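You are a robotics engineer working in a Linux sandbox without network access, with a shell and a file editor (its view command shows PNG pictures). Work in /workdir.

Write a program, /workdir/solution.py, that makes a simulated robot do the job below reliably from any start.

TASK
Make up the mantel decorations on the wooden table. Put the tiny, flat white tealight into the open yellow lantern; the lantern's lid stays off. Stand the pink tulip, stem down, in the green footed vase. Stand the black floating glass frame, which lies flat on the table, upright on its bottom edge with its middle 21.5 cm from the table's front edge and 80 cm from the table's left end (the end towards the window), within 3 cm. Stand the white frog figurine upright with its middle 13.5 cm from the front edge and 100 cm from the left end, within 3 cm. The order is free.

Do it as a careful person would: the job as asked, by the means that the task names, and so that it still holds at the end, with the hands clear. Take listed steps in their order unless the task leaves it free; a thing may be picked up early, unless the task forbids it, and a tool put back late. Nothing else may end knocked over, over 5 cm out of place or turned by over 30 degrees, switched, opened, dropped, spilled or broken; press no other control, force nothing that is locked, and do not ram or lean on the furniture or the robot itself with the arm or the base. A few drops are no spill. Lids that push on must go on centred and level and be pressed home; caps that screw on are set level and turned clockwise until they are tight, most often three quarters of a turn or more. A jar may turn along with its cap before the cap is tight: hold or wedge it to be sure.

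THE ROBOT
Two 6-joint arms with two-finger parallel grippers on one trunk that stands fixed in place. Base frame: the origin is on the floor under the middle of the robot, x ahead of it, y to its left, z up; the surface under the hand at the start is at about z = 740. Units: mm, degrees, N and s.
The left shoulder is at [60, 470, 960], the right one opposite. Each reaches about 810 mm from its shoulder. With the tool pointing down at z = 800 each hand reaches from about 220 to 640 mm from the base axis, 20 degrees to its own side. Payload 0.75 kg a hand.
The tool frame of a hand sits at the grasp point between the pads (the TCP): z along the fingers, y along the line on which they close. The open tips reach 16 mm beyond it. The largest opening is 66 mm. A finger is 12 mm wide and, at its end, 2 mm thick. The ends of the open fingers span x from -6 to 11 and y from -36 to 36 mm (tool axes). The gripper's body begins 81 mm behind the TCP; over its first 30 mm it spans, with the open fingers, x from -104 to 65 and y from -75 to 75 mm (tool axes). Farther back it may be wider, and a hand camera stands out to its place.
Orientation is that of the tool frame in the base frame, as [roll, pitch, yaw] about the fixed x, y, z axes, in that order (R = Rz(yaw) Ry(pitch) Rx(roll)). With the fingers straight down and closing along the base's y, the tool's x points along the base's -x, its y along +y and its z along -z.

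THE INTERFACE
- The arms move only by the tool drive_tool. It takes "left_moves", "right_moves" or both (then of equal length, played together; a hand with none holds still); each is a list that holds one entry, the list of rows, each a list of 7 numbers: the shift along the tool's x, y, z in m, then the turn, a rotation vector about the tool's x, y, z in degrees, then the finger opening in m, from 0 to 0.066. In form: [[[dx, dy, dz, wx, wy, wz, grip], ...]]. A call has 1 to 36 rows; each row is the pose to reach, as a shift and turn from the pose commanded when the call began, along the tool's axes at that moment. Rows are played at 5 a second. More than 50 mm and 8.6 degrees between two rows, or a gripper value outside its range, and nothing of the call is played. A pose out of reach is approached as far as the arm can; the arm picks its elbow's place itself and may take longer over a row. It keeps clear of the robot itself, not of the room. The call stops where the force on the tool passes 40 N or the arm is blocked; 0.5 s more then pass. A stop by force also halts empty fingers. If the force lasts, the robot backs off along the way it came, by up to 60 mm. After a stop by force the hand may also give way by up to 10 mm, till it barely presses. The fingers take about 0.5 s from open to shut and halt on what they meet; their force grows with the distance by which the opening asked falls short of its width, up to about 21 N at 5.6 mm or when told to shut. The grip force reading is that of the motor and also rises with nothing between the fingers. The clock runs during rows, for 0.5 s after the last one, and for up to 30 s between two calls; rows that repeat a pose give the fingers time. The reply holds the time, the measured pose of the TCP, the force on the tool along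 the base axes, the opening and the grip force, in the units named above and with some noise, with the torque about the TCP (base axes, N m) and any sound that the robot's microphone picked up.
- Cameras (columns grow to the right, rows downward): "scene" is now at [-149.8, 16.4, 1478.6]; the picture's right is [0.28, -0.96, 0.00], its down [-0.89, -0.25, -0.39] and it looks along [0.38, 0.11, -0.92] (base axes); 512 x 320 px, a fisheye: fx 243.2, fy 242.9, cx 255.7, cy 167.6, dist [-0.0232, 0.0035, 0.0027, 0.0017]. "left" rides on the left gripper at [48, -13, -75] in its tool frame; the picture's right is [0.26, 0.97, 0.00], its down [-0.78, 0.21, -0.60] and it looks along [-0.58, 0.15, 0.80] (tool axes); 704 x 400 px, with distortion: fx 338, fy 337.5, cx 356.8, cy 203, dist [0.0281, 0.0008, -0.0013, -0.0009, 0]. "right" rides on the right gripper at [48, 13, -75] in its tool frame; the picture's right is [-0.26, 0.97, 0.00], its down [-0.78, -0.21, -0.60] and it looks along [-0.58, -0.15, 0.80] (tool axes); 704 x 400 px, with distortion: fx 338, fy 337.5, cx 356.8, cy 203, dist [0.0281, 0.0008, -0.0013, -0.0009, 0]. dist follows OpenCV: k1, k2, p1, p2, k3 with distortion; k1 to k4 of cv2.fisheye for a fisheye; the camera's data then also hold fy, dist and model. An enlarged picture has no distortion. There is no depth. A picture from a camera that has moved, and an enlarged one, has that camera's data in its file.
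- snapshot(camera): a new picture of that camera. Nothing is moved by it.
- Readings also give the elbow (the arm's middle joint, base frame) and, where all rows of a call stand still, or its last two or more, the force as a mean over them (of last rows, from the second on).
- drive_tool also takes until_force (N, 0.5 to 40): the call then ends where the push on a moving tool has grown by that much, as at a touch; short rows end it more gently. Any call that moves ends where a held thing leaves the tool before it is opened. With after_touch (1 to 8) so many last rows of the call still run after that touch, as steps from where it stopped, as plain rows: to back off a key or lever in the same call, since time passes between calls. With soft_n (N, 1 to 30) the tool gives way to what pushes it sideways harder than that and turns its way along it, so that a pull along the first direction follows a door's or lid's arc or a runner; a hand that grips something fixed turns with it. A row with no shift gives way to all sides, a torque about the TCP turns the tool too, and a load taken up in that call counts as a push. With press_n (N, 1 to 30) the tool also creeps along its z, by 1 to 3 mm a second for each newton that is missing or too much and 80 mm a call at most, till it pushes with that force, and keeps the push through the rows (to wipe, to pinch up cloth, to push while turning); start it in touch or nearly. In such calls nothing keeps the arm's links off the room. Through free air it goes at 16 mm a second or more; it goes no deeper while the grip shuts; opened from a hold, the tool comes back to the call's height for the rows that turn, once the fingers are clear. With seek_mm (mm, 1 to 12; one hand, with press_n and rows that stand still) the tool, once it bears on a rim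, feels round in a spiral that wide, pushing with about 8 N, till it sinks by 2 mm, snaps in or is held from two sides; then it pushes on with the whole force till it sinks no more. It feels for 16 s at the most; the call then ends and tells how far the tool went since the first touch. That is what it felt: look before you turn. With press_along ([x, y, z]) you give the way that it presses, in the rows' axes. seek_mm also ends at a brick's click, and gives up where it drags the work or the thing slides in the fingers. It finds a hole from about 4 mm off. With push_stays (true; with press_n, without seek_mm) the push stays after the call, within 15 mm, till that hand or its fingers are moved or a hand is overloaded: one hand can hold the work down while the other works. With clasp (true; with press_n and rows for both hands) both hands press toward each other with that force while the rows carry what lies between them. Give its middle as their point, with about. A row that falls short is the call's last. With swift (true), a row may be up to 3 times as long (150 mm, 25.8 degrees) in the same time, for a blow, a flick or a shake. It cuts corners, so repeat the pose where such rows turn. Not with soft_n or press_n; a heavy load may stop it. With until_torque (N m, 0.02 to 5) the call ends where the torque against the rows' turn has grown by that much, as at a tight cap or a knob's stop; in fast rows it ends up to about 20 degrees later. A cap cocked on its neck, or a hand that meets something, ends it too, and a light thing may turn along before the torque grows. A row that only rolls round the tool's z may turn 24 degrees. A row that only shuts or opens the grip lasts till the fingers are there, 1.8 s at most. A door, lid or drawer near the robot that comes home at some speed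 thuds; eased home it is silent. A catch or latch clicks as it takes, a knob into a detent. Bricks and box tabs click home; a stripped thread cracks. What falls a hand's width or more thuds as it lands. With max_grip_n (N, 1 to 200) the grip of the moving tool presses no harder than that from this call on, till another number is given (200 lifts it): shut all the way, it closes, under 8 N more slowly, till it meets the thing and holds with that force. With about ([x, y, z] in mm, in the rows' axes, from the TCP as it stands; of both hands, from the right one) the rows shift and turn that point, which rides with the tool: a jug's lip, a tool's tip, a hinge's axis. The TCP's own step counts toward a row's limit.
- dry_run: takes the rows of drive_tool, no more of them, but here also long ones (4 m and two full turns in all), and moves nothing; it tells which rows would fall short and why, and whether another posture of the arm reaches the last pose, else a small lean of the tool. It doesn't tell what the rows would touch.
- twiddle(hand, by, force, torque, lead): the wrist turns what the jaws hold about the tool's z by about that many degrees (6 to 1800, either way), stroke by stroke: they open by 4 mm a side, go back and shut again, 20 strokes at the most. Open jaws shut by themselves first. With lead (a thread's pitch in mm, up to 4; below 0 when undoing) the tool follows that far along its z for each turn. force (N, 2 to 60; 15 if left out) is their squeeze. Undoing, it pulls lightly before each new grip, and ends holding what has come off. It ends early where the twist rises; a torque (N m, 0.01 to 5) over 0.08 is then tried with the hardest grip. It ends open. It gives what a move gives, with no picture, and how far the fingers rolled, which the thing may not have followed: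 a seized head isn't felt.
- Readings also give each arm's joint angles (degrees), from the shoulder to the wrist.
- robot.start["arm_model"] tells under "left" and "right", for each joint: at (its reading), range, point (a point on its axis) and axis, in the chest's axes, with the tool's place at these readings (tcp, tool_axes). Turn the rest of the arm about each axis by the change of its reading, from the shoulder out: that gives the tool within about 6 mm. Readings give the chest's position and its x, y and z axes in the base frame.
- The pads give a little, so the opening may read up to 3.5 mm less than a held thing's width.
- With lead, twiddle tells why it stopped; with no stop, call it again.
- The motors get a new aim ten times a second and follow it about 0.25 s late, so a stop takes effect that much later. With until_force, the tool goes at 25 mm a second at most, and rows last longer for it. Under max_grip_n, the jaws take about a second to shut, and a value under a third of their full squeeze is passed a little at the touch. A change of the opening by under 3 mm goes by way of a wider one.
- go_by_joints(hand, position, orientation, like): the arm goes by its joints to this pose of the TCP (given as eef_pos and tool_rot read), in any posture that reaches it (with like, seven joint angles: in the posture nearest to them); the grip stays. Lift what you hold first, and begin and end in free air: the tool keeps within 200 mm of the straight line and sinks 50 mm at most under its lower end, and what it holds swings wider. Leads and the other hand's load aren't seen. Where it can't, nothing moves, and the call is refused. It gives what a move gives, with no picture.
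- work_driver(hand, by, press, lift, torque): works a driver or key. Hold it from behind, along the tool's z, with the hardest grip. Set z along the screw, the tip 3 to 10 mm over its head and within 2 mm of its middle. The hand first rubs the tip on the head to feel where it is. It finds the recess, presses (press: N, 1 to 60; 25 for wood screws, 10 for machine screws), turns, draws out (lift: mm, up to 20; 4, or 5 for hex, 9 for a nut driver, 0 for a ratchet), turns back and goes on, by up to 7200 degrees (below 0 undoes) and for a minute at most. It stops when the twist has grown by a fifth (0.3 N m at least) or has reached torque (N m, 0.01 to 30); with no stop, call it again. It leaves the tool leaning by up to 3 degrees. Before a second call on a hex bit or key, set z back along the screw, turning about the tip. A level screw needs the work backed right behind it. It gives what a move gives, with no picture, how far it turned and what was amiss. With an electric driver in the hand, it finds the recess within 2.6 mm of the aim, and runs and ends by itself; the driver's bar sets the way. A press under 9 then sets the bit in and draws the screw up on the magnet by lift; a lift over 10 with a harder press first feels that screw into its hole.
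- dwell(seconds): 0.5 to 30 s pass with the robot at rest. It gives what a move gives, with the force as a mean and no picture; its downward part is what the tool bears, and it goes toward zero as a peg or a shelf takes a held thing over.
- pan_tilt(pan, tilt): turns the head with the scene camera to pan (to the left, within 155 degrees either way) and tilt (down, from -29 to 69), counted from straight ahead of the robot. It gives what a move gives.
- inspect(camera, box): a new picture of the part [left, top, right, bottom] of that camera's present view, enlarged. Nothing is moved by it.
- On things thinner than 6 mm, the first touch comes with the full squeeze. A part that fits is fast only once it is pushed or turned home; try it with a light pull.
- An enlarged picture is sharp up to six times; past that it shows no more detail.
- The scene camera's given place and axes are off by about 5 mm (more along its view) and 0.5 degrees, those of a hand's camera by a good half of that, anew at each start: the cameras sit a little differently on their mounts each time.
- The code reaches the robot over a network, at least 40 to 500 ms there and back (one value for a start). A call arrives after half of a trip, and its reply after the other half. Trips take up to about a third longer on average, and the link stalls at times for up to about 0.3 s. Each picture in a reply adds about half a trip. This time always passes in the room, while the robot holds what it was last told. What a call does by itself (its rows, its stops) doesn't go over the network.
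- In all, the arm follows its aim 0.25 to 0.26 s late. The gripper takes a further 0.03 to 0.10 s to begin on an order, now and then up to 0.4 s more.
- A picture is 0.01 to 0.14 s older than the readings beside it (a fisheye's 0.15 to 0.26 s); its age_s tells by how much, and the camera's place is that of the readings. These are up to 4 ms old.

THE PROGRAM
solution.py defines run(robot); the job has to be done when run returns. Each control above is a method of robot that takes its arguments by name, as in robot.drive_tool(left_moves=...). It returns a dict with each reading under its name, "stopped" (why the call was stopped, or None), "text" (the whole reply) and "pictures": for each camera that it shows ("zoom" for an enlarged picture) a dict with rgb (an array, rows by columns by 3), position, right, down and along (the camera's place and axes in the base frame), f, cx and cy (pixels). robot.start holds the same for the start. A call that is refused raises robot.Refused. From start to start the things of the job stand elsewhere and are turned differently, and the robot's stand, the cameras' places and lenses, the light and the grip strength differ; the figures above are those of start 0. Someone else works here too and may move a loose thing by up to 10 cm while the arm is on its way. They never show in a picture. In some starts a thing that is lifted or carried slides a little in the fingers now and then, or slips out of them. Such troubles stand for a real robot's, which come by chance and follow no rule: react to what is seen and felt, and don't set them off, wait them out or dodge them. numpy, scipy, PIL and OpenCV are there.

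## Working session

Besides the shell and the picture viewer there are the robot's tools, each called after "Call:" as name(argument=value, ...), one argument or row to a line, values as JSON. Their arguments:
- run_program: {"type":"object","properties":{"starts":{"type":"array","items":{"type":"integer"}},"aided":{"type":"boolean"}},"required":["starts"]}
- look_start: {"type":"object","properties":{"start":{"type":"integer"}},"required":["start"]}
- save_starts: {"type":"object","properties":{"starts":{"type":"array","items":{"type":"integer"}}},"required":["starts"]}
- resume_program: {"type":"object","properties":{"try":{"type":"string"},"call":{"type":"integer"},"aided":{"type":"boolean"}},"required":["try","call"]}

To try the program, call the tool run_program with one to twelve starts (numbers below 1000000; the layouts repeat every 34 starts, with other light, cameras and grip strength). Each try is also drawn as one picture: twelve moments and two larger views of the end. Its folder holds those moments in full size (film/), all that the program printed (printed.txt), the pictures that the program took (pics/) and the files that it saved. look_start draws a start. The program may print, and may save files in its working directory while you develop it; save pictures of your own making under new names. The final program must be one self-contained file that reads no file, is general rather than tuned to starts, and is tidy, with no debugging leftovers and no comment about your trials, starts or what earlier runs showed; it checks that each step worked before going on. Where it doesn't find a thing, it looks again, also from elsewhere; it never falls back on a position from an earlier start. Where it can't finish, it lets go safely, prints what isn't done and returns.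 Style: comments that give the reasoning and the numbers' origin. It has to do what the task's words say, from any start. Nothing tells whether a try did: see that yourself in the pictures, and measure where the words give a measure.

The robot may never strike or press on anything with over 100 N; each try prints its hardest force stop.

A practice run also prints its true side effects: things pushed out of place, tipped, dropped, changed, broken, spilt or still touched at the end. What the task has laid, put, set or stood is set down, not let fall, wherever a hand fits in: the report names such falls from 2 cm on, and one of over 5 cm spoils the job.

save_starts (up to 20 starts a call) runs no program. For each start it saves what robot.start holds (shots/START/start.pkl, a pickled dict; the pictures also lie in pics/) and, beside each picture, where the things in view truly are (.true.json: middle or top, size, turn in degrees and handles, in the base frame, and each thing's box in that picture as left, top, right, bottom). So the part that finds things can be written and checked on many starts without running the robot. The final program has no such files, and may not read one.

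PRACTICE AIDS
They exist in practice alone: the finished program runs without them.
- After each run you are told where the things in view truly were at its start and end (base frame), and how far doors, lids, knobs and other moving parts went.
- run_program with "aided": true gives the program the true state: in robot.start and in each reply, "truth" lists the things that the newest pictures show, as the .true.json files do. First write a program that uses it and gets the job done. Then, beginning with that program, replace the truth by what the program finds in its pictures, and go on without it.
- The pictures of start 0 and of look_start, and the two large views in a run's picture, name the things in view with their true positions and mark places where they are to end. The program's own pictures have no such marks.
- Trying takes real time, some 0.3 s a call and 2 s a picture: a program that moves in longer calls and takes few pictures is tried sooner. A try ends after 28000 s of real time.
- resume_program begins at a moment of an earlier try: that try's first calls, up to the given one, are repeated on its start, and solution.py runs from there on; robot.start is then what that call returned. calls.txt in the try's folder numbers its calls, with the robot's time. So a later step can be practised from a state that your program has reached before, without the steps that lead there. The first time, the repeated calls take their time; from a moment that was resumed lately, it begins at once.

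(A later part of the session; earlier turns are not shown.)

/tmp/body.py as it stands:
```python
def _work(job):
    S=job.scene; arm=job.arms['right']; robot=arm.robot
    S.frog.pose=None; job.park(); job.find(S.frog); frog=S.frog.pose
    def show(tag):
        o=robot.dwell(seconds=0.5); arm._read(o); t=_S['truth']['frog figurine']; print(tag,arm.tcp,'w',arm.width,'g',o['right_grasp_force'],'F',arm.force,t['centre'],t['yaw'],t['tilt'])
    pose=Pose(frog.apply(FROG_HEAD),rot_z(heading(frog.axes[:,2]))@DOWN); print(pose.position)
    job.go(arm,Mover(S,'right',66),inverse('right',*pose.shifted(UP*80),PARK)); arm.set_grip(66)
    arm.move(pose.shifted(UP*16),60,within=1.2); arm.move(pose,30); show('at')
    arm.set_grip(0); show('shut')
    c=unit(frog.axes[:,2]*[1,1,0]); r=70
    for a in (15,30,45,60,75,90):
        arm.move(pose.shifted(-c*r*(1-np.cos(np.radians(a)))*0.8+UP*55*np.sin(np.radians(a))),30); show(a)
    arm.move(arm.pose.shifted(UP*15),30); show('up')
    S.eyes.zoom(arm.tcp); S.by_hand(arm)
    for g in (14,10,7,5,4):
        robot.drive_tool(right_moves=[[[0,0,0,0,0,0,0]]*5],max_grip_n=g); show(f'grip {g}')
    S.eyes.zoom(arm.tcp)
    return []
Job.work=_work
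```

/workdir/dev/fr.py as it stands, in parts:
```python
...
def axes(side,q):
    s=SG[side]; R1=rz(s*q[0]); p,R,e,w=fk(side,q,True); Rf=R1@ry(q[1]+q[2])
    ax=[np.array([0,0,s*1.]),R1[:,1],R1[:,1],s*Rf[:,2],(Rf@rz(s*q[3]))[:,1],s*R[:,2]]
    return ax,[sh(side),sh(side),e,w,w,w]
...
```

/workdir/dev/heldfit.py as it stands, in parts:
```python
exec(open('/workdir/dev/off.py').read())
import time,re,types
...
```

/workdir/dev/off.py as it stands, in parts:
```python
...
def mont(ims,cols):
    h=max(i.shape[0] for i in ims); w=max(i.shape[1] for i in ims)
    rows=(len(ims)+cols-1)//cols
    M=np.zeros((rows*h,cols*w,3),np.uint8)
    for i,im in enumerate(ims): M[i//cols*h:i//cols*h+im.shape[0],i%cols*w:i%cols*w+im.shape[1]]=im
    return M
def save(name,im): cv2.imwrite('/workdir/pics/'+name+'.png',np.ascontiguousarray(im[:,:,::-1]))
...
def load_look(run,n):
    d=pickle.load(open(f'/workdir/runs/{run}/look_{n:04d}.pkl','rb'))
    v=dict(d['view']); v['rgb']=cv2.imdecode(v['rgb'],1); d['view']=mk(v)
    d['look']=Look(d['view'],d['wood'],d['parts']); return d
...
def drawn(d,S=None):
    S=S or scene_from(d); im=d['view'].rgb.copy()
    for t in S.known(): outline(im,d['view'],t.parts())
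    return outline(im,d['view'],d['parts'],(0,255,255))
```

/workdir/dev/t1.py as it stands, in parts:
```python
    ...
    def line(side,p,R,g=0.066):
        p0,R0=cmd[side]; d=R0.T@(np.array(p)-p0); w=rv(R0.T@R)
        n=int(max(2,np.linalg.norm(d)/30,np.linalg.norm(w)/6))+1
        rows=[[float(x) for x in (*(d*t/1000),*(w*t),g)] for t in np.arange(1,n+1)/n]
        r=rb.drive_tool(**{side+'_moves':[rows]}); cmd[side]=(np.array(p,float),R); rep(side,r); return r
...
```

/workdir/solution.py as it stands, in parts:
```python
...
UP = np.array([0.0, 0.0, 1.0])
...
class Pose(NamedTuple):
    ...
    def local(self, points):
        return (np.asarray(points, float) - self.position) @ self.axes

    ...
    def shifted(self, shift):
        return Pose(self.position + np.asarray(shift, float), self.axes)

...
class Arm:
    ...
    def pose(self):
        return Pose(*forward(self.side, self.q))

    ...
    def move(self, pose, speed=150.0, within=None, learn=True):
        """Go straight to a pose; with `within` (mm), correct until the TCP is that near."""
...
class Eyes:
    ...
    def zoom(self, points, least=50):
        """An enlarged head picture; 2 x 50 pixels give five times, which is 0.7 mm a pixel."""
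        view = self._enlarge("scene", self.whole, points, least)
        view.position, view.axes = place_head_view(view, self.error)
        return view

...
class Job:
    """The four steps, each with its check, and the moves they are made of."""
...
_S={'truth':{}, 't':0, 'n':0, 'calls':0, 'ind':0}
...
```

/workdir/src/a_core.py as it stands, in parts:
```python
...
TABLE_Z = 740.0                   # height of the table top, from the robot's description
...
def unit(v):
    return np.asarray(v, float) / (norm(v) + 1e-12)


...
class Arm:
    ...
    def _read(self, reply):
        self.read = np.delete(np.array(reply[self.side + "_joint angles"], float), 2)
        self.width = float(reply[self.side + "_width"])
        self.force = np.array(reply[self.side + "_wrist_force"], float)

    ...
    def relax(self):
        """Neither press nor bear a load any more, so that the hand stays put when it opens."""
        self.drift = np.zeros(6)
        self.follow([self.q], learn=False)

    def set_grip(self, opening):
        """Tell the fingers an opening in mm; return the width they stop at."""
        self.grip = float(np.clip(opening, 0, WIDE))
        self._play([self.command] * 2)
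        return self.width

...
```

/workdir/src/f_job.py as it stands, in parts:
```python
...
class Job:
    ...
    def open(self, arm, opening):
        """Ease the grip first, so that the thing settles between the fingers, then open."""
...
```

```bash
cd /workdir && sed -n '200,214p' runs/022_start114/calls.txt | cut -c1-260; ls runs/022_start114/pics | sed -n '1,400p' | tail -150 | head -40; cat dev/off.py dev/resume.py
```

```text
200 455.4 s drive_tool
201 456.9 s drive_tool
202 461.2 s drive_tool
203 463.0 s drive_tool
204 464.5 s drive_tool
205 466.1 s drive_tool
206 467.8 s drive_tool
207 469.0 s drive_tool
208 470.4 s drive_tool
209 471.8 s dwell
210 473.3 s drive_tool
211 475.6 s drive_tool
212 477.7 s drive_tool
213 482.9 s drive_tool
214 483.2 s inspect
326_zoom.json
326_zoom.png
327_zoom.json
327_zoom.png
328_zoom.json
328_zoom.png
329_zoom.json
329_zoom.png
330_zoom.json
330_zoom.png
331_zoom.json
331_zoom.png
332_zoom.json
332_zoom.png
333_zoom.json
333_zoom.png
334_zoom.json
334_zoom.png
335_zoom.json
335_zoom.png
336_zoom.json
336_zoom.png
337_zoom.json
337_zoom.png
338_zoom.json
338_zoom.png
339_zoom.json
339_zoom.png
340_zoom.json
340_zoom.png
344_left.json
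344_left.png
346_zoom.json
346_zoom.png
349_zoom.json
349_zoom.png
350_right.json
350_right.png
351_zoom.json
351_zoom.png
import sys,pickle,glob,os
exec(open('/workdir/src/a_core.py').read())
for f in sorted(glob.glob('/workdir/src/[b-y]_*.py')): exec(compile(open(f).read(),f,'exec'))
np.set_printoptions(linewidth=200,suppress=True,precision=1)
def mk(d):
    v=View.__new__(View); v.__dict__.update(d); return v
def mont(ims,cols):
    h=max(i.shape[0] for i in ims); w=max(i.shape[1] for i in ims)
    rows=(len(ims)+cols-1)//cols
    M=np.zeros((rows*h,cols*w,3),np.uint8)
    for i,im in enumerate(ims): M[i//cols*h:i//cols*h+im.shape[0],i%cols*w:i%cols*w+im.shape[1]]=im
    return M
def save(name,im): cv2.imwrite('/workdir/pics/'+name+'.png',np.ascontiguousarray(im[:,:,::-1]))
def plane(v,O,A,B,ra,rb,s=2.5,grid=20,gamma=1.0):
    a=np.arange(ra[0],ra[1],1/s); b=np.arange(rb[0],rb[1],1/s)
    P=O+a[None,:,None]*A+b[:,None,None]*B
    im=sample(v.rgb,v.pixels(P.reshape(-1,3)).reshape(len(b),len(a),2))
    im=((im/255.)**gamma*255).astype(np.uint8); o=im.copy()
    for x in range(int(np.ceil(ra[0]/grid))*grid,ra[1],grid):
        c=int((x-ra[0])*s); cv2.line(o,(c,0),(c,len(b)),(255,0,0) if x==0 else (0,255,255),1)
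    for x in range(int(np.ceil(rb[0]/grid))*grid,rb[1],grid):
        c=int((x-rb[0])*s); cv2.line(o,(0,c),(len(a),c),(255,0,0) if x==0 else (0,255,255),1)
    im=cv2.addWeighted(im,0.65,o,0.35,0)
    for x in range(int(np.ceil(ra[0]/grid))*grid,ra[1],grid): cv2.putText(im,str(x),(int((x-ra[0])*s)+1,10),0,0.35,(255,255,0))
    for x in range(int(np.ceil(rb[0]/grid))*grid,rb[1],grid): cv2.putText(im,str(x),(0,int((x-rb[0])*s)-1),0,0.35,(255,255,0))
    return im
def load_look(run,n):
    d=pickle.load(open(f'/workdir/runs/{run}/look_{n:04d}.pkl','rb'))
    v=dict(d['view']); v['rgb']=cv2.imdecode(v['rgb'],1); d['view']=mk(v)
    d['look']=Look(d['view'],d['wood'],d['parts']); return d
def scene_from(d):
    S=Scene.__new__(Scene)
    S.things=[Thing("lantern", LANTERN), Thing("lid", LID), Thing("vase", VASE), Thing("frame", FRAME),Thing("frog", FROG), Thing("tulip", TULIP), Thing("tealight", TEALIGHT)]
    S.lantern,S.lid,S.vase,S.frame,S.frog,S.tulip,S.tealight=S.things
    for t in S.things:
        p,t.resting=d['things'][t.name]; t.pose=p and Pose(*p)
    S.table=d['table'] and Pose(*d['table']); return S
def outline(im,view,parts,col=(255,0,255)):
    m=cover(view,parts,0).astype(np.uint8); cs,_=cv2.findContours(m,cv2.RETR_LIST,cv2.CHAIN_APPROX_NONE); cv2.drawContours(im,cs,-1,col,1); return im
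def drawn(d,S=None):
    S=S or scene_from(d); im=d['view'].rgb.copy()
    for t in S.known(): outline(im,d['view'],t.parts())
    return outline(im,d['view'],d['parts'],(0,255,255))
# usage: resume.py RUN LOOK [body.py] : builds a solution.py that takes over the state saved with that look
import sys,pickle,re,glob,numpy as np
run,n=sys.argv[1],int(sys.argv[2])
d=pickle.load(open(f'/workdir/runs/{run}/look_{n:04d}.pkl','rb'))
if 'cal' not in d:
    line=open(f'/workdir/runs/{run}/log.txt').readline(); v=[float(x) for x in re.findall(r'-?\d+\.\d*',line[line.index('['):])]
    d['cal']=(np.array(v[:6]),{k:(np.array(v[6+9*i:12+9*i]),np.r_[v[12+9*i:15+9*i],0,0,0],np.zeros(6),min(66,round(d['arms'][k][1]))) for i,k in enumerate(('left','right'))}); d['woods']={}
st={k:d[k] for k in('cal','woods','things','table','truth')}
src=''.join(open(f).read() for f in sorted(glob.glob('/workdir/src/*.py')))+open('/workdir/dev/wrap.py').read()
src+=f'''
_ST=_pk.loads({pickle.dumps(st)!r})
class _NoPan:
    def __init__(s,r): s._r=r
    def __getattr__(s,k): return (lambda **kw:None) if k=='pan_tilt' else getattr(s._r,k)
def get_ready(robot):
    if 'left_joint angles' not in robot.start: robot._r.start=robot.dwell(seconds=0.5)
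    arms={{s:Arm(robot,s) for s in MIRROR}}
    for k,a in arms.items(): a.zero,a.mount,a.drift,a.grip=_ST['cal'][1][k]; a.anchor()
    e=Eyes(_NoPan(robot),arms); e.error=_ST['cal'][0]; e.whole.position,e.whole.axes=place_head_view(e.whole,e.error); e.tiles=[e.whole]
    return e
find_table=lambda look:Pose(*_ST['table'])
_si=Scene.__init__
def _init(s,e):
    _si(s,e); s.wood.update(_ST['woods'])
    for t in s.things: p,t.resting=_ST['things'][t.name]; t.pose=p and Pose(*p)
Scene.__init__=_init
'''
if len(sys.argv)>3: src+=open(sys.argv[3]).read()
open('/workdir/solution.py','w').write(src)
```

View /workdir/runs/022_start114/film.png

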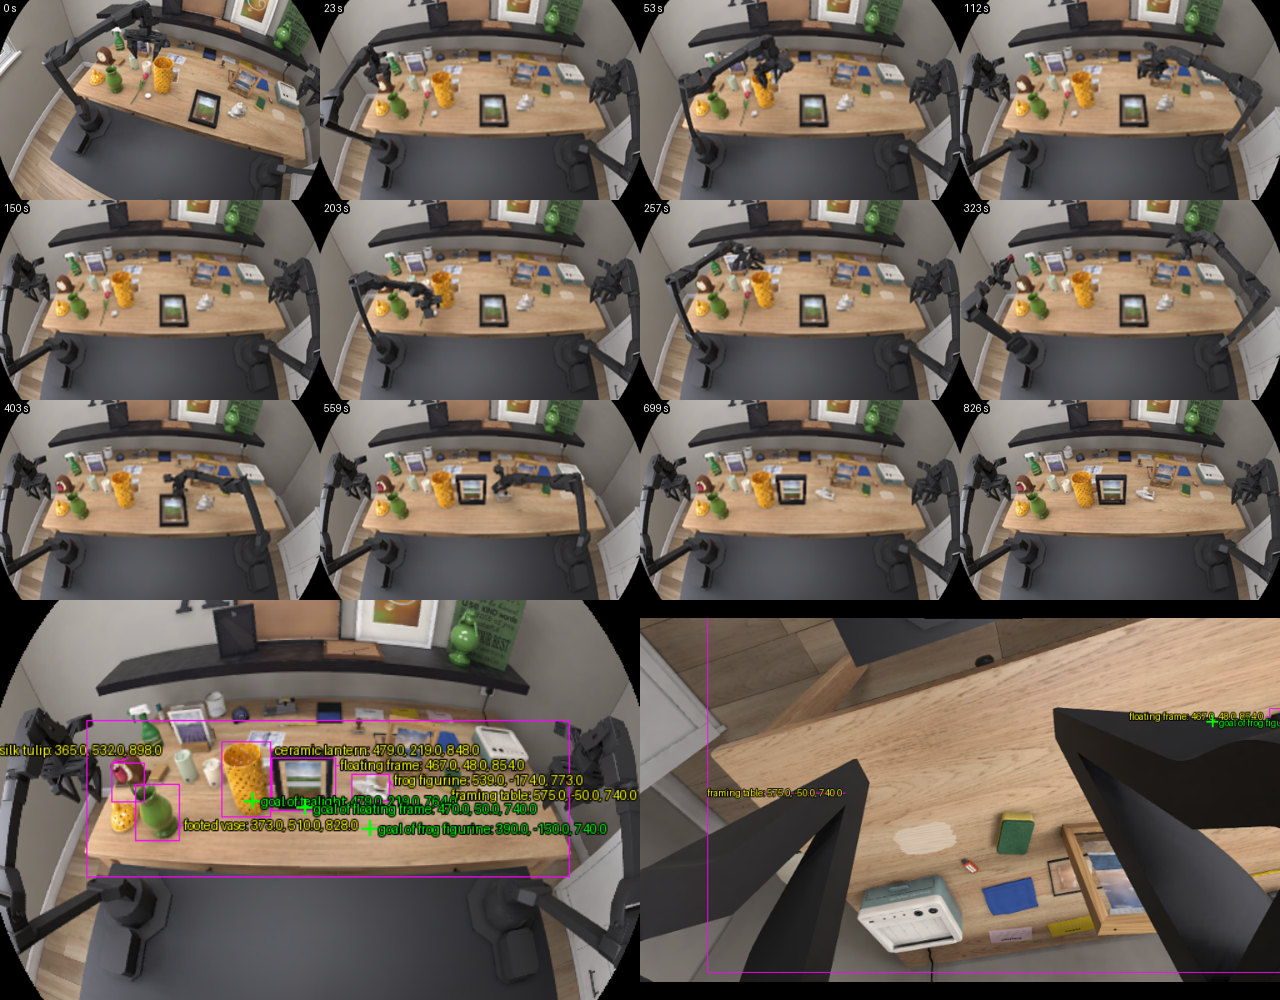

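```bash
cd /workdir && ls runs/022_start114/*.pkl | sed 's/.*look_//' | tr '\n' ' ' | cut -c1-1500; cat > /tmp/v.py <<'E'
exec(open('/workdir/dev/off.py').read())
ims=[]
for n in map(int,sys.argv[2:]):
    d=load_look(sys.argv[1],n); im=drawn(d) if os.environ.get('O') else d['view'].rgb.copy()
    if im.shape[0]>600: 
        im=im[100:620,450:1150] 
    s=min(520/im.shape[1],400/im.shape[0]); im=cv2.resize(im,None,fx=s,fy=s,interpolation=cv2.INTER_AREA)
    cv2.putText(im,str(n)+d['cam'],(5,15),0,0.5,(255,0,0),2); ims.append(im)
save('v',mont(ims,3))
E
```

```text
0051.pkl 0061.pkl 0062.pkl 0063.pkl 0066.pkl 0068.pkl 0073.pkl 0075.pkl 0084.pkl 0086.pkl 0091.pkl 0093.pkl 0101.pkl 0104.pkl 0105.pkl 0106.pkl 0107.pkl 0108.pkl 0112.pkl 0114.pkl 0117.pkl 0119.pkl 0129.pkl 0130.pkl 0132.pkl 0137.pkl 0138.pkl 0140.pkl 0152.pkl 0155.pkl 0157.pkl 0159.pkl 0160.pkl 0163.pkl 0165.pkl 0170.pkl 0172.pkl 0189.pkl 0190.pkl 0191.pkl 0194.pkl 0195.pkl 0197.pkl 0198.pkl 0214.pkl 0215.pkl 0218.pkl 0220.pkl 0225.pkl 0227.pkl 0250.pkl 0251.pkl 0252.pkl 0255.pkl 0257.pkl 0262.pkl 0264.pkl 0288.pkl 0289.pkl 0299.pkl 0300.pkl 0303.pkl 0305.pkl 0308.pkl 0310.pkl 0312.pkl 0313.pkl 0314.pkl 0324.pkl 0334.pkl 0335.pkl 0345.pkl 0346.pkl 0356.pkl 0366.pkl 0367.pkl 0377.pkl 0378.pkl 0381.pkl 0383.pkl 0386.pkl 0388.pkl 0390.pkl 0391.pkl 0392.pkl 0402.pkl 0403.pkl 0404.pkl 0407.pkl 0409.pkl 0412.pkl 0414.pkl 0416.pkl 0417.pkl 0427.pkl 
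```

```bash
cd /workdir && O=1 python /tmp/v.py 022_start114 191 194 197 214 218 225 250 262 288
```

```text
(no output)
```

View /workdir/pics/v.png

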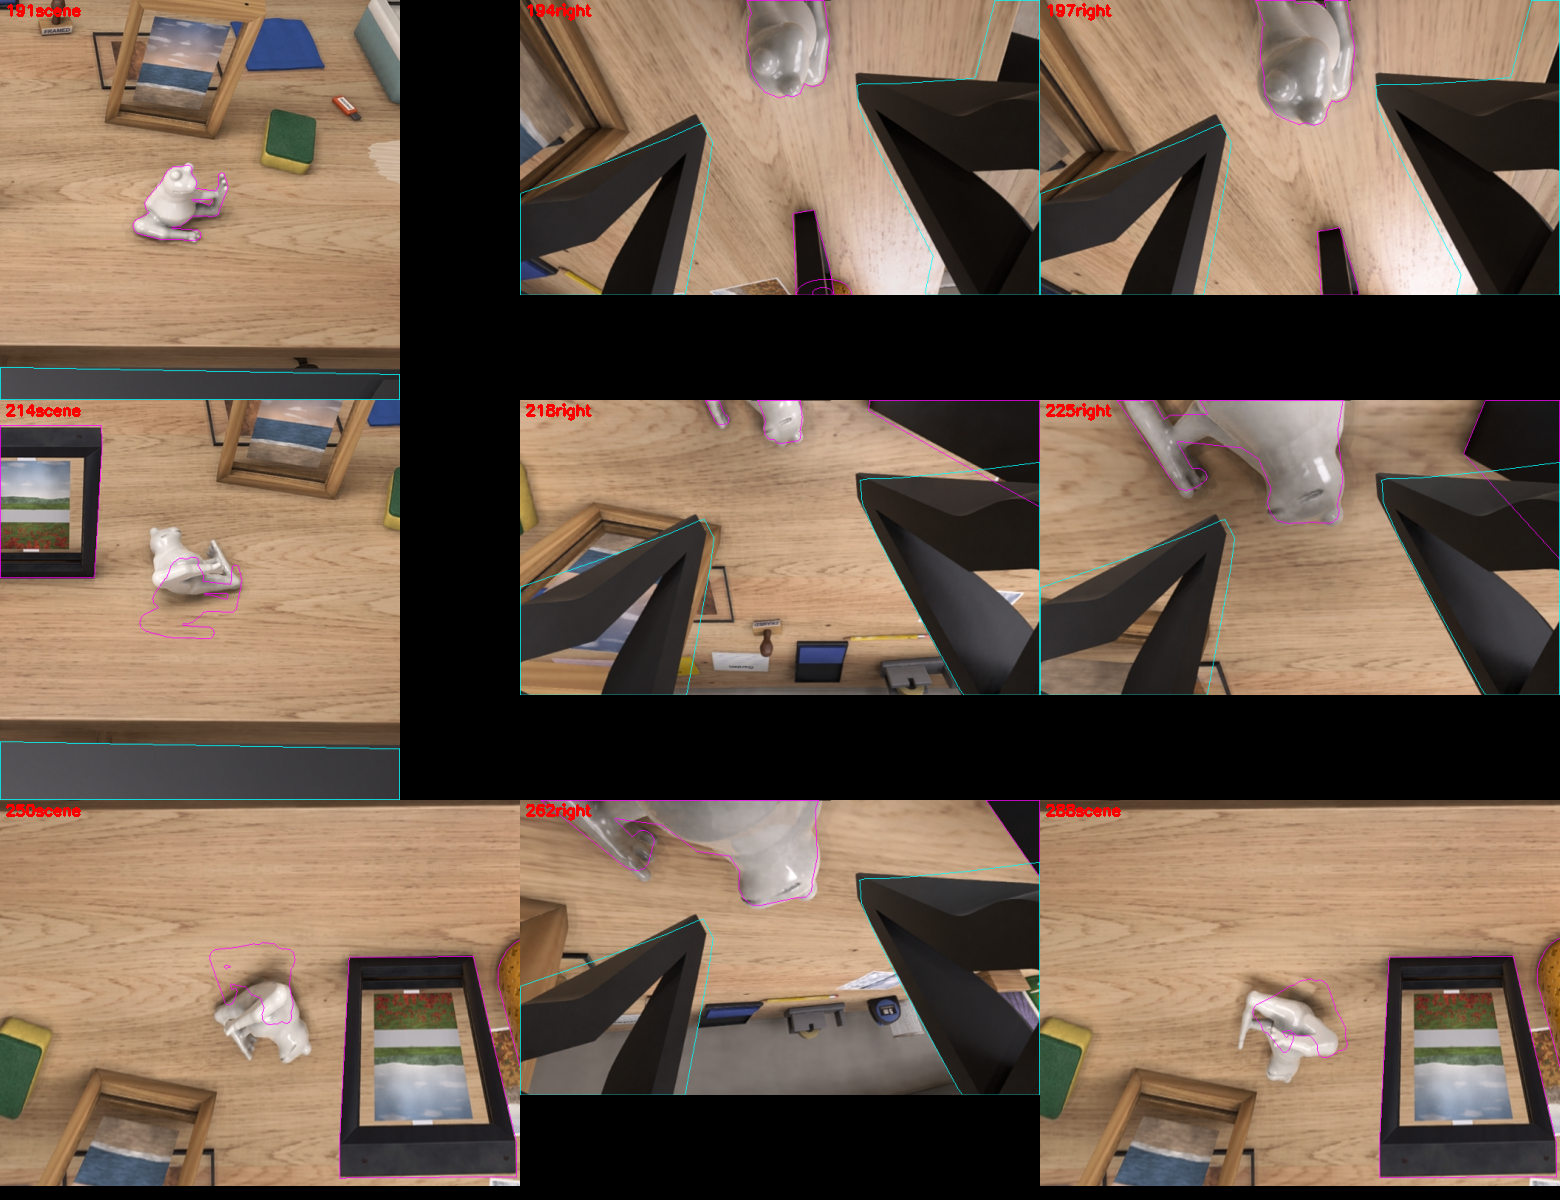

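```bash
cd /workdir && grep -h "held frog\|truth frog\|take.*w 3[0-9]" runs/020*/log.txt runs/022*/log.txt | grep -v "w 36.[3-9] grasp \[ *-\?[0-9]\.[0-9] *-\?[0-9]\.[0-9] *[12]" | cut -c1-150 | head -70; python - <<'E'
import json,glob
f=sorted(glob.glob('/workdir/shots/0/**/*.true.json',recursive=True))[0]
for t in json.load(open(f)):
    if 'frog' in str(t): print(t)
import numpy as np
o=np.load('/workdir/dev/frog_occ.npy'); print(o.shape,o.dtype)
E
cat dev/carve.py | head -40
```

```text
  442 #202      truth frog figurine [388.0, -441.0, 790.0] -> [387.0, -451.0, 790.0] yaw -88.0 tilt 0
  415 #213        truth frog figurine [443.0, -425.0, 790.0] -> [493.0, -430.0, 790.0] yaw -100.0 tilt 0
  445 #223       truth frog figurine [474.0, -459.0, 790.0] -> [471.0, -459.0, 790.0] yaw -87.0 tilt 5
  445 #223   take  -> right w 34.2 grasp [ 4.  17.1 78.1] (37s)
  451 #224      held frog in tool [19.8  9.5 28.2] tilt 6 w 34.2 z 829
  458 #228       truth frog figurine [433.0, -206.0, 790.0] -> [430.0, -208.0, 790.0] yaw -89.0 tilt 0
  478 #185        truth frog figurine [419.0, -322.0, 790.0] -> [354.0, -375.0, 773.0] yaw -76.0 tilt 100
  536 #218   take  -> right w 36.6 grasp [ 6.3 14.9 78.1] (41s)
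  540 #219       held frog in tool [ 28.6 -13.   -2.7] tilt 99 w 36.6 z 953
  554 #221       held frog in tool [ 30.9 -14.3   0.9] tilt 9 w 36.9 z 865
  562 #225        truth frog figurine [339.0, -207.0, 792.0] -> [337.0, -212.0, 790.0] yaw -29.0 tilt 4
  565 #227        truth frog figurine [337.0, -212.0, 790.0] -> [335.0, -215.0, 790.0] yaw -29.0 tilt 0
  176 #73   take  -> left w 36.0 grasp [ 0.2  0.7 18.4] (39s)
  355 #186   take  -> right w 34.9 grasp [ 3.5 15.4 79.3] (30s)
  358 #187      held frog in tool [15.1  5.5 29.2] tilt 2 w 34.5 z 833
  206 #81   take  -> left w 36.3 grasp [-2.7  1.  16.9] (57s)
  422 #194       truth frog figurine [432.0, -444.0, 790.0] -> [429.0, -444.0, 790.0] yaw -88.0 tilt 2
  422 #194   take  -> right w 34.7 grasp [ 4.5 15.4 80. ] (31s)
  427 #195      held frog in tool [17.5  7.6 29.6] tilt 2 w 34.8 z 832
  443 #197   take  -> right w 35.0 grasp [ 3.8 14.6 80.7] (37s)
  446 #198      held frog in tool [14.1  9.4 30.6] tilt 2 w 34.8 z 835
  512 #219   take  -> right w 34.6 grasp [ 4.6 14.9 79.5] (33s)
  516 #220      held frog in tool [11.9  5.9 29.6] tilt 2 w 34.6 z 834
  476 #227       truth frog figurine [388.0, -441.0, 790.0] -> [385.0, -442.0, 790.0] yaw -88.0 tilt 1
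  476 #227   take  -> right w 35.0 grasp [ 4.1 14.9 80.4] (23s)
  482 #228      held frog in tool [ 9.6  2.9 30. ] tilt 2 w 35.0 z 835
  487 #231      held frog in tool [10.5  5.  28. ] tilt 5 w 34.3 z 818
  492 #235       truth frog figurine [440.0, -209.0, 791.0] -> [449.0, -204.0, 791.0] yaw -87.0 tilt 19
  494 #236       truth frog figurine [449.0, -204.0, 791.0] -> [518.0, -206.0, 772.0] yaw -70.0 tilt 90
  532 #257   take  -> right w 35.9 grasp [ 6.4 15.1 80.9] (37s)
  536 #258       held frog in tool [25.3 -9.1 -9.1] tilt 90 w 35.9 z 953
  548 #260       held frog in tool [ 28.8 -10.4   1.2] tilt 3 w 36.0 z 901
  406 #193        truth frog figurine [376.0, -432.0, 790.0] -> [425.0, -513.0, 776.0] yaw -95.0 tilt 98
  466 #224       truth frog figurine [425.0, -513.0, 776.0] -> [437.0, -524.0, 776.0] yaw -83.0 tilt 99
  471 #227       truth frog figurine [437.0, -523.0, 776.0] -> [435.0, -545.0, 772.0] yaw -84.0 tilt 90
  510 #255   take  -> right w 35.8 grasp [ 5.4 15.1 79.3] (28s)
  513 #256       held frog in tool [ 28.5 -15.7  -0.4] tilt 91 w 35.7 z 823
  522 #258       held frog in tool [ 27.7 -16.5   4.6] tilt 1 w 35.7 z 867
  355 #185       truth frog figurine [299.0, -369.0, 790.0] -> [299.0, -369.0, 790.0] yaw -87.0 tilt 3
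  355 #185   take  -> right w 34.5 grasp [ 4.1 14.  79.3] (23s)
  361 #186      held frog in tool [ 9.5  4.8 28.7] tilt 6 w 33.8 z 832
  371 #194       truth frog figurine [385.0, -148.0, 790.0] -> [381.0, -150.0, 790.0] yaw -90.0 tilt 0
  216 #81   take  -> left w 36.4 grasp [ 0.7 -2.  20.9] (62s)
  457 #201       truth frog figurine [439.0, -291.0, 790.0] -> [437.0, -291.0, 790.0] yaw -88.0 tilt 3
  457 #201   take  -> right w 34.7 grasp [ 5.1 14.9 79.2] (24s)
  461 #202      held frog in tool [20.7  8.6 29.8] tilt 3 w 34.6 z 832
  468 #206      held frog in tool [21.3  9.8 27. ] tilt 5 w 34.1 z 817
  473 #210       truth frog figurine [390.0, -154.0, 791.0] -> [399.0, -149.0, 791.0] yaw -87.0 tilt 19
  476 #211       truth frog figurine [399.0, -149.0, 791.0] -> [465.0, -151.0, 772.0] yaw -74.0 tilt 91
  513 #230   take  -> right w 36.1 grasp [ 4.5 17.  82.9] (39s)
  573 #269   take  -> right w 35.8 grasp [ 3.7 15.4 82.5] (38s)
  181 #77   take  -> left w 37.1 grasp [-1.4  0.8 17.4] (44s)
  365 #196   take  -> right w 35.6 grasp [ 4.4 15.  80.4] (21s)
  371 #197      held frog in tool [16.7 11.1 31. ] tilt 0 w 35.6 z 834
  374 #199      held frog in tool [18.  12.1 28. ] tilt 4 w 34.5 z 819
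  430 #183        truth frog figurine [413.0, -470.0, 790.0] -> [550.0, -464.0, 772.0] yaw -72.0 tilt 94
  430 #184        truth frog figurine [550.0, -464.0, 772.0] -> [550.0, -466.0, 772.0] yaw -72.0 tilt 91
  431 #179        truth frog figurine [519.0, -491.0, 790.0] -> [489.0, -429.0, 790.0] yaw -84.0 tilt 0
  456 #197       truth frog figurine [489.0, -429.0, 790.0] -> [485.0, -430.0, 790.0] yaw -81.0 tilt 3
  456 #197   take  -> right w 34.6 grasp [ 4.2 16.4 79.9] (50s)
  461 #198      held frog in tool [18.   5.6 28.4] tilt 4 w 34.6 z 833
  458 #228       truth frog figurine [393.0, -340.0, 790.0] -> [390.0, -341.0, 790.0] yaw -89.0 tilt 3
  458 #228   take  -> right w 34.8 grasp [ 4.8 14.2 79.7] (21s)
  461 #229      held frog in tool [13.4  1.9 29.5] tilt 3 w 34.8 z 834
  470 #236       truth frog figurine [387.0, -256.0, 790.0] -> [383.0, -257.0, 790.0] yaw -88.0 tilt 0
(61, 94, 71) bool
exec(open('/workdir/dev/off.py').read())
o=pickle.load(open('runs/010_start0/out.pkl','rb'))
V=[mk(v[1]) for v in o['views'] if v[0]=='frog']
T=[mk(v) for v in pickle.load(open('runs/008_start0/out.pkl','rb'))['tiles']]
c=np.array([375,-340,740.])
V.append(min(T,key=lambda v:np.abs(v.pixels(c+[0,0,50])[0]-256).max()))
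g=np.mgrid[-45:46:1.5,-70:71:1.5,0:106:1.5]; sh=g.shape[1:]; P=g.reshape(3,-1).T
votes=np.zeros(len(P)); ms=[]
for v in V:
    f=cv2.GaussianBlur(v.rgb.astype(np.float32),(0,0),0.7); sat=(f[...,0]-f[...,2])/(f.max(2)+1)
    m=((sat<0.17)&(f.max(2)>45)).astype(np.float32)
    uv=v.pixels(P+c); i=np.clip(np.round(uv).astype(int),0,np.array(v.rgb.shape[1::-1])-1)
    votes+=(m[i[:,1],i[:,0]]<0.5)&v.shows(P+c)
occ=(votes<=1).reshape(sh); np.save('dev/frog_occ.npy',occ)
ims=[]
for z in range(3,100,6):
    im=np.zeros((*sh[:2],3),np.uint8); im[occ[:,:,int(z/1.5)]]=200; im=cv2.resize(im,None,fx=3,fy=3,interpolation=cv2.INTER_NEAREST)
    for x in range(-40,41,20): cv2.line(im,(0,int((x+45)*2)),(999,int((x+45)*2)),(255,0,0) if x==0 else (0,90,90))
    for y in range(-60,61,20): cv2.line(im,(int((y+70)*2),0),(int((y+70)*2),999),(255,0,0) if y==0 else (0,90,90))
    cv2.putText(im,str(z),(3,14),0,0.5,(255,255,0)); ims.append(im)
save('a',mont(ims,5))
from scipy import ndimage
d=ndimage.distance_transform_edt(np.pad(occ,((0,0),(0,0),(1,0))))[:,:,1:]*1.5
left=occ.copy(); S=[]
G=g.transpose(1,2,3,0)
cand=np.argwhere((d>=ndimage.maximum_filter(d,3)-0.4)&(d>2.5))
for k in range(22):
    L=G[left]; best=max(cand,key=lambda i:(np.linalg.norm(L-G[tuple(i)],axis=1)<d[tuple(i)]+1).sum()/d[tuple(i)])
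    p=G[tuple(best)]; r=d[tuple(best)]; left&=np.linalg.norm(G-p,axis=3)>r+1.5; S.append([*p,r])
print(np.round(S).astype(int).tolist(), left.sum()/occ.sum(), 'com',G[occ].mean(0),'vol',occ.sum()*1.5**3/1000)
```

```bash
cd /workdir && python - <<'E'
import pickle,numpy as np
d=pickle.load(open('runs/022_start114/look_0227.pkl','rb')); print(d['truth']['frog figurine'])
exec(open('/workdir/dev/off.py').read())
occ=np.load('dev/frog_occ.npy'); G=np.mgrid[-45:46:1.5,-70:71:1.5,0:106:1.5].transpose(1,2,3,0)
print('com',G[occ].mean(0),'vol',occ.sum()*1.5**3/1000)
ims=[]
for ax,name in((1,'xz'),(0,'yz'),(2,'xy')):
    dep=np.where(occ.any(ax),occ.argmax(ax),0); im=np.where(occ.any(ax),255-dep*2.5,0).astype(np.uint8)
    if ax!=2: im=im.T[::-1]
    im=cv2.resize(np.dstack([im]*3),None,fx=6,fy=6,interpolation=cv2.INTER_NEAREST)
    if ax!=2:
        for z in range(0,101,10): cv2.line(im,(0,int(im.shape[0]-z*4-3)),(999,int(im.shape[0]-z*4-3)),(0,120,120)); cv2.putText(im,str(z),(0,int(im.shape[0]-z*4-3)),0,0.4,(255,255,0))
        o=45 if ax==1 else 70
        for x in range(-60,61,10): cv2.line(im,(int((x+o)*4+3),0),(int((x+o)*4+3),999),(255,0,0) if x==0 else (0,120,120))
    ims.append(im)
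save('a',mont(ims,3))
E
cat > /tmp/body.py <<'E'
def _fr(tag,arm):
    t=_S['truth']['frog figurine']; print(tag,'tcp',arm.tcp,'w',arm.width,'frog',t['centre'],'yaw',t['yaw'],'tilt',t['tilt'],'in tool',arm.pose.local(t['centre']),'F',arm.force)
def work(s):
    arm=s.arms['right']; arm.grip=0; _fr('start',arm)
    for k in range(13):
        try: arm.move(arm.pose.shifted(UP*15),80)
        except Trouble as e: print(e); _fr('x',arm); break
        _fr(k,arm); s.scene.eyes.zoom([arm.tcp],40)
Job.work=work
E
python dev/resume.py 022_start114 227 /tmp/body.py; sed -i "s/a.zero,a.mount,a.drift,a.grip=_ST\['cal'\]\[1\]\[k\]; a.anchor()/a.zero,a.mount,a.drift,a.grip=_ST['cal'][1][k]; a.anchor()/" solution.py
```

```text
{'name': 'frog figurine', 'centre': [465.0, -151.0, 772.0], 'size': [124.0, 69.0, 99.0], 'yaw': -74.0, 'tilt': 90, 'foot_top_z': [731.0, 813.0]}
com [-5.2 13.8 43.3] vol 165.9825
```

View /workdir/pics/a.png

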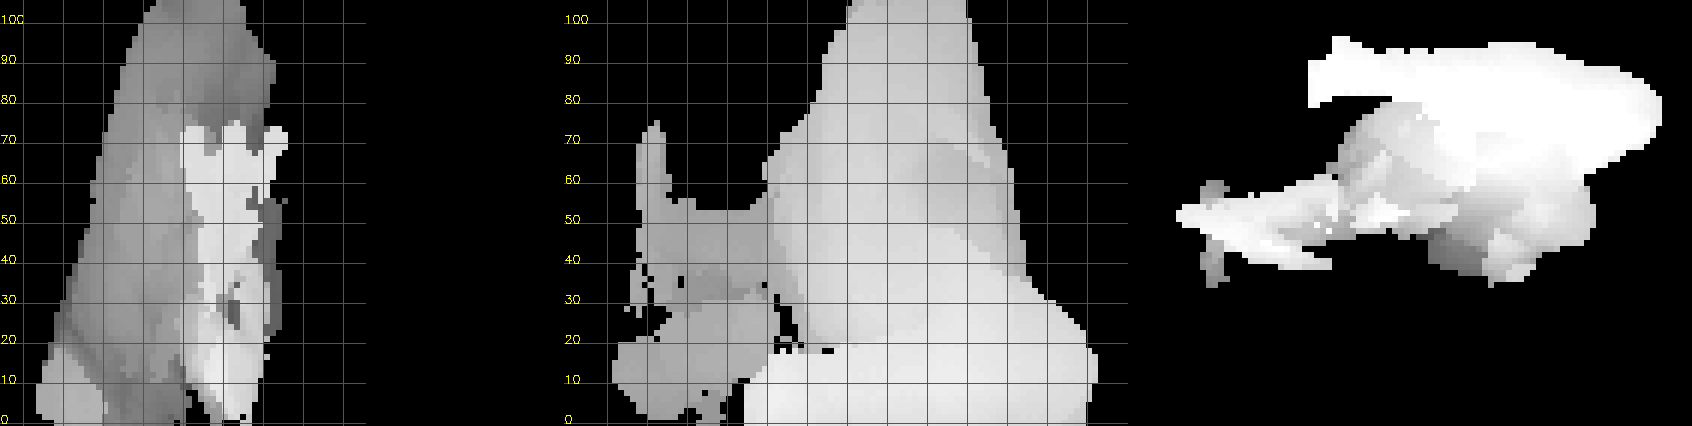

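Call:
resume_program(
  try="022_start114",
  call=230,
  aided=true,
)

```text
start 114: the program ran to its end; ended at 521 s after 17 calls; force stops 0; side effects: white frog tipped; picture: runs/023_start114/film.png
truly, at the start (base frame, mm): tealight middle [375.0, 281.0, 748.0], turned -158.0 degrees; ceramic lantern middle [479.0, 219.0, 848.0], turned -88.0 degrees; silk tulip middle [416.0, 359.0, 751.0], turned -90.0 degrees; footed vase middle [373.0, 510.0, 828.0], turned 14.0 degrees; floating frame middle [404.0, -80.0, 755.0], turned 90.0 degrees; framing table top [575.0, -50.0, 740.0], turned -90.0 degrees; frog figurine middle [439.0, -291.0, 790.0], turned -90.0 degrees; top rail middle [630.0, -300.0, 957.0], turned 78.0 degrees
truly, at the end (base frame, mm): tealight middle [479.0, 221.0, 753.0], turned -22.0 degrees; ceramic lantern middle [479.0, 219.0, 848.0], turned -88.0 degrees; silk tulip middle [365.0, 532.0, 898.0], turned -142.0 degrees; footed vase middle [373.0, 510.0, 828.0], turned 14.0 degrees; floating frame middle [467.0, 48.0, 854.0], turned 90.0 degrees; framing table top [575.0, -50.0, 740.0], turned -90.0 degrees; frog figurine middle [565.0, -138.0, 772.0], turned -68.0 degrees; floating frame pane middle [468.0, 48.0, 853.0], turned 90.0 degrees; glazed poppy photo middle [466.0, 48.0, 853.0], turned 90.0 degrees; top rail middle [467.0, 48.0, 957.0], turned 90.0 degrees; glazed beach photo middle [630.0, -300.0, 853.0], turned 78.0 degrees; floating frame middle [630.0, -300.0, 854.0], turned 78.0 degrees; top rail middle [630.0, -300.0, 957.0], turned 78.0 degrees; glazed desert photo middle [780.0, -321.0, 742.0], turned 0.0 degrees; autumn print middle [620.0, 200.0, 741.0]; sponge middle [580.0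, -480.0, 756.0]
truly, parts that move: green candle key slides from 0 (shut) to 2 (open) mm: -0 at the start, -0 to -0 on the way, -0 at the end; left framing table drawer slides from 0 (shut) to 685 (open) mm: 0 at the start, 0 to 0 on the way, 0 at the end; right framing table drawer slides from 0 (shut) to 685 (open) mm: 0 at the start, 0 to 0 on the way, 0 at the end
start tcp [ 491.7 -120.5  765.5] w 37.2 frog [467.0, -144.0, 772.0] yaw -82.0 tilt 100 in tool [ 30.3 -15.4  -6.9] F [ 6.1  5.9 -1.9]
0 tcp [ 491.2 -121.8  778.5] w 37.2 frog [467.0, -145.0, 786.0] yaw -82.0 tilt 100 in tool [ 29.7 -15.3  -7.8] F [ 3.9  3.1 -9.5]
1 tcp [ 492.4 -120.7  794.9] w 37.2 frog [468.0, -144.0, 802.0] yaw -82.0 tilt 99 in tool [ 29.9 -15.3  -7.7] F [11.5  9.  -9.3]
2 tcp [ 491.3 -121.7  807. ] w 37.2 frog [467.0, -145.0, 814.0] yaw -81.0 tilt 100 in tool [ 29.9 -15.4  -7.3] F [ -3.5  -2.2 -10.2]
3 tcp [ 490.7 -121.7  824.9] w 35.7 frog [470.0, -146.0, 790.0] yaw -97.0 tilt 34 in tool [ 27.3 -17.4  34.4] F [-3.7 -2.4 -9.4]
4 tcp [ 490.3 -122.1  837.6] w 35.0 frog [480.0, -142.0, 793.0] yaw -104.0 tilt 10 in tool [ 16.  -16.2  44.4] F [ -2.2  -2.  -12.1]
5 tcp [ 491.  -121.5  855.7] w 35.6 frog [499.0, -135.0, 790.0] yaw -104.0 tilt 29 in tool [ -2.8 -15.5  65.7] F [-3.2 -3.1 -9.1]
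the right arm was stopped: stopped in row 1 (right hand): the held thing left the tool; the commanded pose is now the measured one
x tcp [ 491.1 -121.8  857.2] w 0.1 frog [565.0, -138.0, 772.0] yaw -68.0 tilt 90 in tool [-65.  -37.3  85.8] F [16.1 13.3  2.3]
Not done: putting the tealight into the lantern; the tulip into the vase; the frame upright at its place; the frog at its place.
```

```bash
cd /workdir && cat > /tmp/body.py <<'E'
import os
def _fr(tag,arm):
    t=_S['truth']['frog figurine']; print(tag,'tcp',arm.tcp,'w',arm.width,'frog',t['centre'],'yaw',t['yaw'],'tilt',t['tilt'],'in tool',arm.pose.local(t['centre']))
def work(s):
    arm=s.arms['right']; frog=s.scene.frog; start=arm.pose
    r=arm.robot.drive_tool(right_moves=[[[0,0,0,0,0,0,0]]*2],max_grip_n=FORCE); arm._read(r); arm.grip=0; print(r['right_grasp_force']); _fr('start',arm)
    c=unit(frog.pose.axes[:,2]*[1,1,0]); print(c,start.position)
    for a in range(10,91,10):
        t=np.radians(a); p=start.shifted(c*(-36*t+50*(np.cos(t)-1))+UP*(TABLE_Z+79-start.position[2])*np.sin(t))
        try: arm.move(p,40)
        except Trouble as e: print(e); _fr('x',arm); break
        _fr(a,arm)
    arm.relax(); _fr('relax',arm)
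    for k in range(3):
        arm.set_grip(arm.width+4); _fr('open',arm)
    arm.set_grip(66); _fr('open',arm); arm.move(arm.pose.shifted(UP*60),60); _fr('up',arm)
Job.work=work
FORCE=6
E
python dev/resume.py 022_start114 227 /tmp/body.py
```

```text
(no output)
```

Call:
resume_program(
  try="022_start114",
  call=229,
  aided=true,
)

```text
start 114: the program ran to its end; ended at 533 s after 18 calls; force stops 0; side effects: white frog tipped; picture: runs/024_start114/film.png
truly, at the start (base frame, mm): tealight middle [375.0, 281.0, 748.0], turned -158.0 degrees; ceramic lantern middle [479.0, 219.0, 848.0], turned -88.0 degrees; silk tulip middle [416.0, 359.0, 751.0], turned -90.0 degrees; footed vase middle [373.0, 510.0, 828.0], turned 14.0 degrees; floating frame middle [404.0, -80.0, 755.0], turned 90.0 degrees; framing table top [575.0, -50.0, 740.0], turned -90.0 degrees; frog figurine middle [439.0, -291.0, 790.0], turned -90.0 degrees; top rail middle [630.0, -300.0, 957.0], turned 78.0 degrees
truly, at the end (base frame, mm): tealight middle [479.0, 221.0, 753.0], turned -22.0 degrees; ceramic lantern middle [479.0, 219.0, 848.0], turned -88.0 degrees; silk tulip middle [365.0, 532.0, 898.0], turned -142.0 degrees; footed vase middle [373.0, 510.0, 828.0], turned 14.0 degrees; floating frame middle [467.0, 48.0, 854.0], turned 90.0 degrees; framing table top [575.0, -50.0, 740.0], turned -90.0 degrees; frog figurine middle [440.0, -125.0, 776.0], turned -43.0 degrees; glazed poppy photo middle [466.0, 48.0, 853.0], turned 90.0 degrees; floating frame pane middle [468.0, 48.0, 853.0], turned 90.0 degrees; top rail middle [467.0, 48.0, 957.0], turned 90.0 degrees; glazed beach photo middle [630.0, -300.0, 853.0], turned 78.0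 degrees; floating frame middle [630.0, -300.0, 854.0], turned 78.0 degrees; top rail middle [630.0, -300.0, 957.0], turned 78.0 degrees; sponge middle [580.0, -480.0, 756.0]; glazed desert photo middle [780.0, -321.0, 742.0], turned 0.0 degrees; autumn print middle [620.0, 200.0, 741.0]
truly, parts that move: green candle key slides from 0 (shut) to 2 (open) mm: -0 at the start, -0 to -0 on the way, -0 at the end; left framing table drawer slides from 0 (shut) to 685 (open) mm: 0 at the start, 0 to 0 on the way, 0 at the end; right framing table drawer slides from 0 (shut) to 685 (open) mm: 0 at the start, 0 to 0 on the way, 0 at the end
3.4
start tcp [ 490.1 -120.9  765.5] w 37.6 frog [466.0, -143.0, 773.0] yaw -83.0 tilt 100 in tool [ 29.3 -14.3  -7.7]
[1.  0.3 0. ] [ 490.6 -121.4  765.5]
10 tcp [ 483.2 -123.3  773.7] w 37.7 frog [457.0, -146.0, 776.0] yaw -83.0 tilt 91 in tool [ 31.5 -14.5  -2.7]
20 tcp [ 473.9 -126.4  783.6] w 38.1 frog [447.0, -151.0, 779.0] yaw -82.0 tilt 79 in tool [ 32.8 -16.    4.6]
30 tcp [ 466.4 -127.8  792.6] w 37.9 frog [440.0, -154.0, 781.0] yaw -79.0 tilt 69 in tool [ 32.8 -17.8  11.2]
40 tcp [ 456.5 -129.5  801.4] w 37.8 frog [433.0, -156.0, 784.0] yaw -77.0 tilt 59 in tool [ 30.1 -19.   16.9]
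50 tcp [ 444.5 -135.1  808.3] w 37.7 frog [425.0, -161.0, 786.0] yaw -75.0 tilt 48 in tool [ 26.1 -19.6  22. ]
60 tcp [ 430.7 -138.7  813.5] w 37.8 frog [415.0, -164.0, 788.0] yaw -76.0 tilt 38 in tool [ 22.4 -19.8  25.4]
the right arm was stopped: stopped in row 4 (right hand): the held thing left the tool; the commanded pose is now the measured one
x tcp [ 416.4 -143.9  815.6] w 0.0 frog [433.0, -126.0, 780.0] yaw -48.0 tilt 88 in tool [-20.8  12.5  35.8]
relax tcp [ 416.6 -143.8  816.1] w 0.0 frog [435.0, -126.0, 779.0] yaw -46.0 tilt 91 in tool [-22.5  11.8  37.3]
open tcp [ 417.4 -144.2  816.1] w 3.9 frog [436.0, -126.0, 779.0] yaw -46.0 tilt 92 in tool [-22.6  12.2  37.3]
open tcp [ 416.4 -143.5  816.1] w 8.4 frog [437.0, -126.0, 778.0] yaw -46.0 tilt 93 in tool [-24.6  10.9  38.3]
open tcp [ 416.8 -144.   816.1] w 12.3 frog [438.0, -126.0, 777.0] yaw -46.0 tilt 95 in tool [-25.2  11.2  39.3]
open tcp [ 416.5 -143.8  816.5] w 66.0 frog [440.0, -125.0, 776.0] yaw -43.0 tilt 98 in tool [-27.7  11.3  40.7]
up tcp [ 416.6 -144.2  877.5] w 66.0 frog [440.0, -125.0, 776.0] yaw -43.0 tilt 98 in tool [-27.2  11.7 101.7]
Not done: putting the tealight into the lantern; the tulip into the vase; the frame upright at its place; the frog at its place.
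```

```bash
cd /workdir && sed -n '/put_frog/,$p' runs/022_start104/log.txt | cut -c1-200 | head -14; ls runs/022_start104/look_02[45]*; ls runs/022_start111/look_02[45]*; python dev/resume.py 022_start104 $(ls runs/022_start104/look_025[0-6].pkl | tail -1 | sed 's/.*look_0//;s/.pkl//') /tmp/body.py
```

```text
  494 #236  put_frog  -> None (47s)
  501 #239      upd frog seen err [-54.1 -24.5] moved 41 yaw 108
  501 #239  frog_done  -> False (12s)
  501 #240       upd frog seen err [-53.7 -24.9] moved 1 yaw 109
  512 #241       follow miss right [ 0.   0.6 -1.3  0.1  0.1 -0. ] F [-24.4 -15.4  -6.5] q [30. 46. 35.  0. 98. 12.]
  514 #245        upd frog seen err [-53.7 -24.3] moved 1 yaw 109
  522 #251        upd frog seen err [-54.1 -24.2] moved 0 yaw 109
  530 #256    come_in frog gap 12 tilt 0 n14 q[30, 54, 60, 0, 66, 12] miss [-1.7  0.6 -2.8] F [-18.4 -10.3   4.6] -> True (25s)
  532 #257   take  -> right w 35.9 grasp [ 6.4 15.1 80.9] (37s)
  536 #258       follow miss right [-0.   0.6 -0.7 -0.   0.5  0. ] F [-26.9 -16.2  -8.7] q [31. 46. 40. -0. 95. 12.]
  536 #258       held frog in tool [25.3 -9.1 -9.1] tilt 90 w 35.9 z 953
  548 #260       held frog in tool [ 28.8 -10.4   1.2] tilt 3 w 36.0 z 901
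  563 #270    release  -> None (7s)
  573 #272   lay  -> None (48s)
runs/022_start104/look_0240.pkl
runs/022_start104/look_0243.pkl
runs/022_start104/look_0245.pkl
runs/022_start104/look_0249.pkl
runs/022_start104/look_0251.pkl
runs/022_start111/look_0240.pkl
runs/022_start111/look_0241.pkl
runs/022_start111/look_0244.pkl
runs/022_start111/look_0245.pkl
runs/022_start111/look_0248.pkl
runs/022_start111/look_0249.pkl
```

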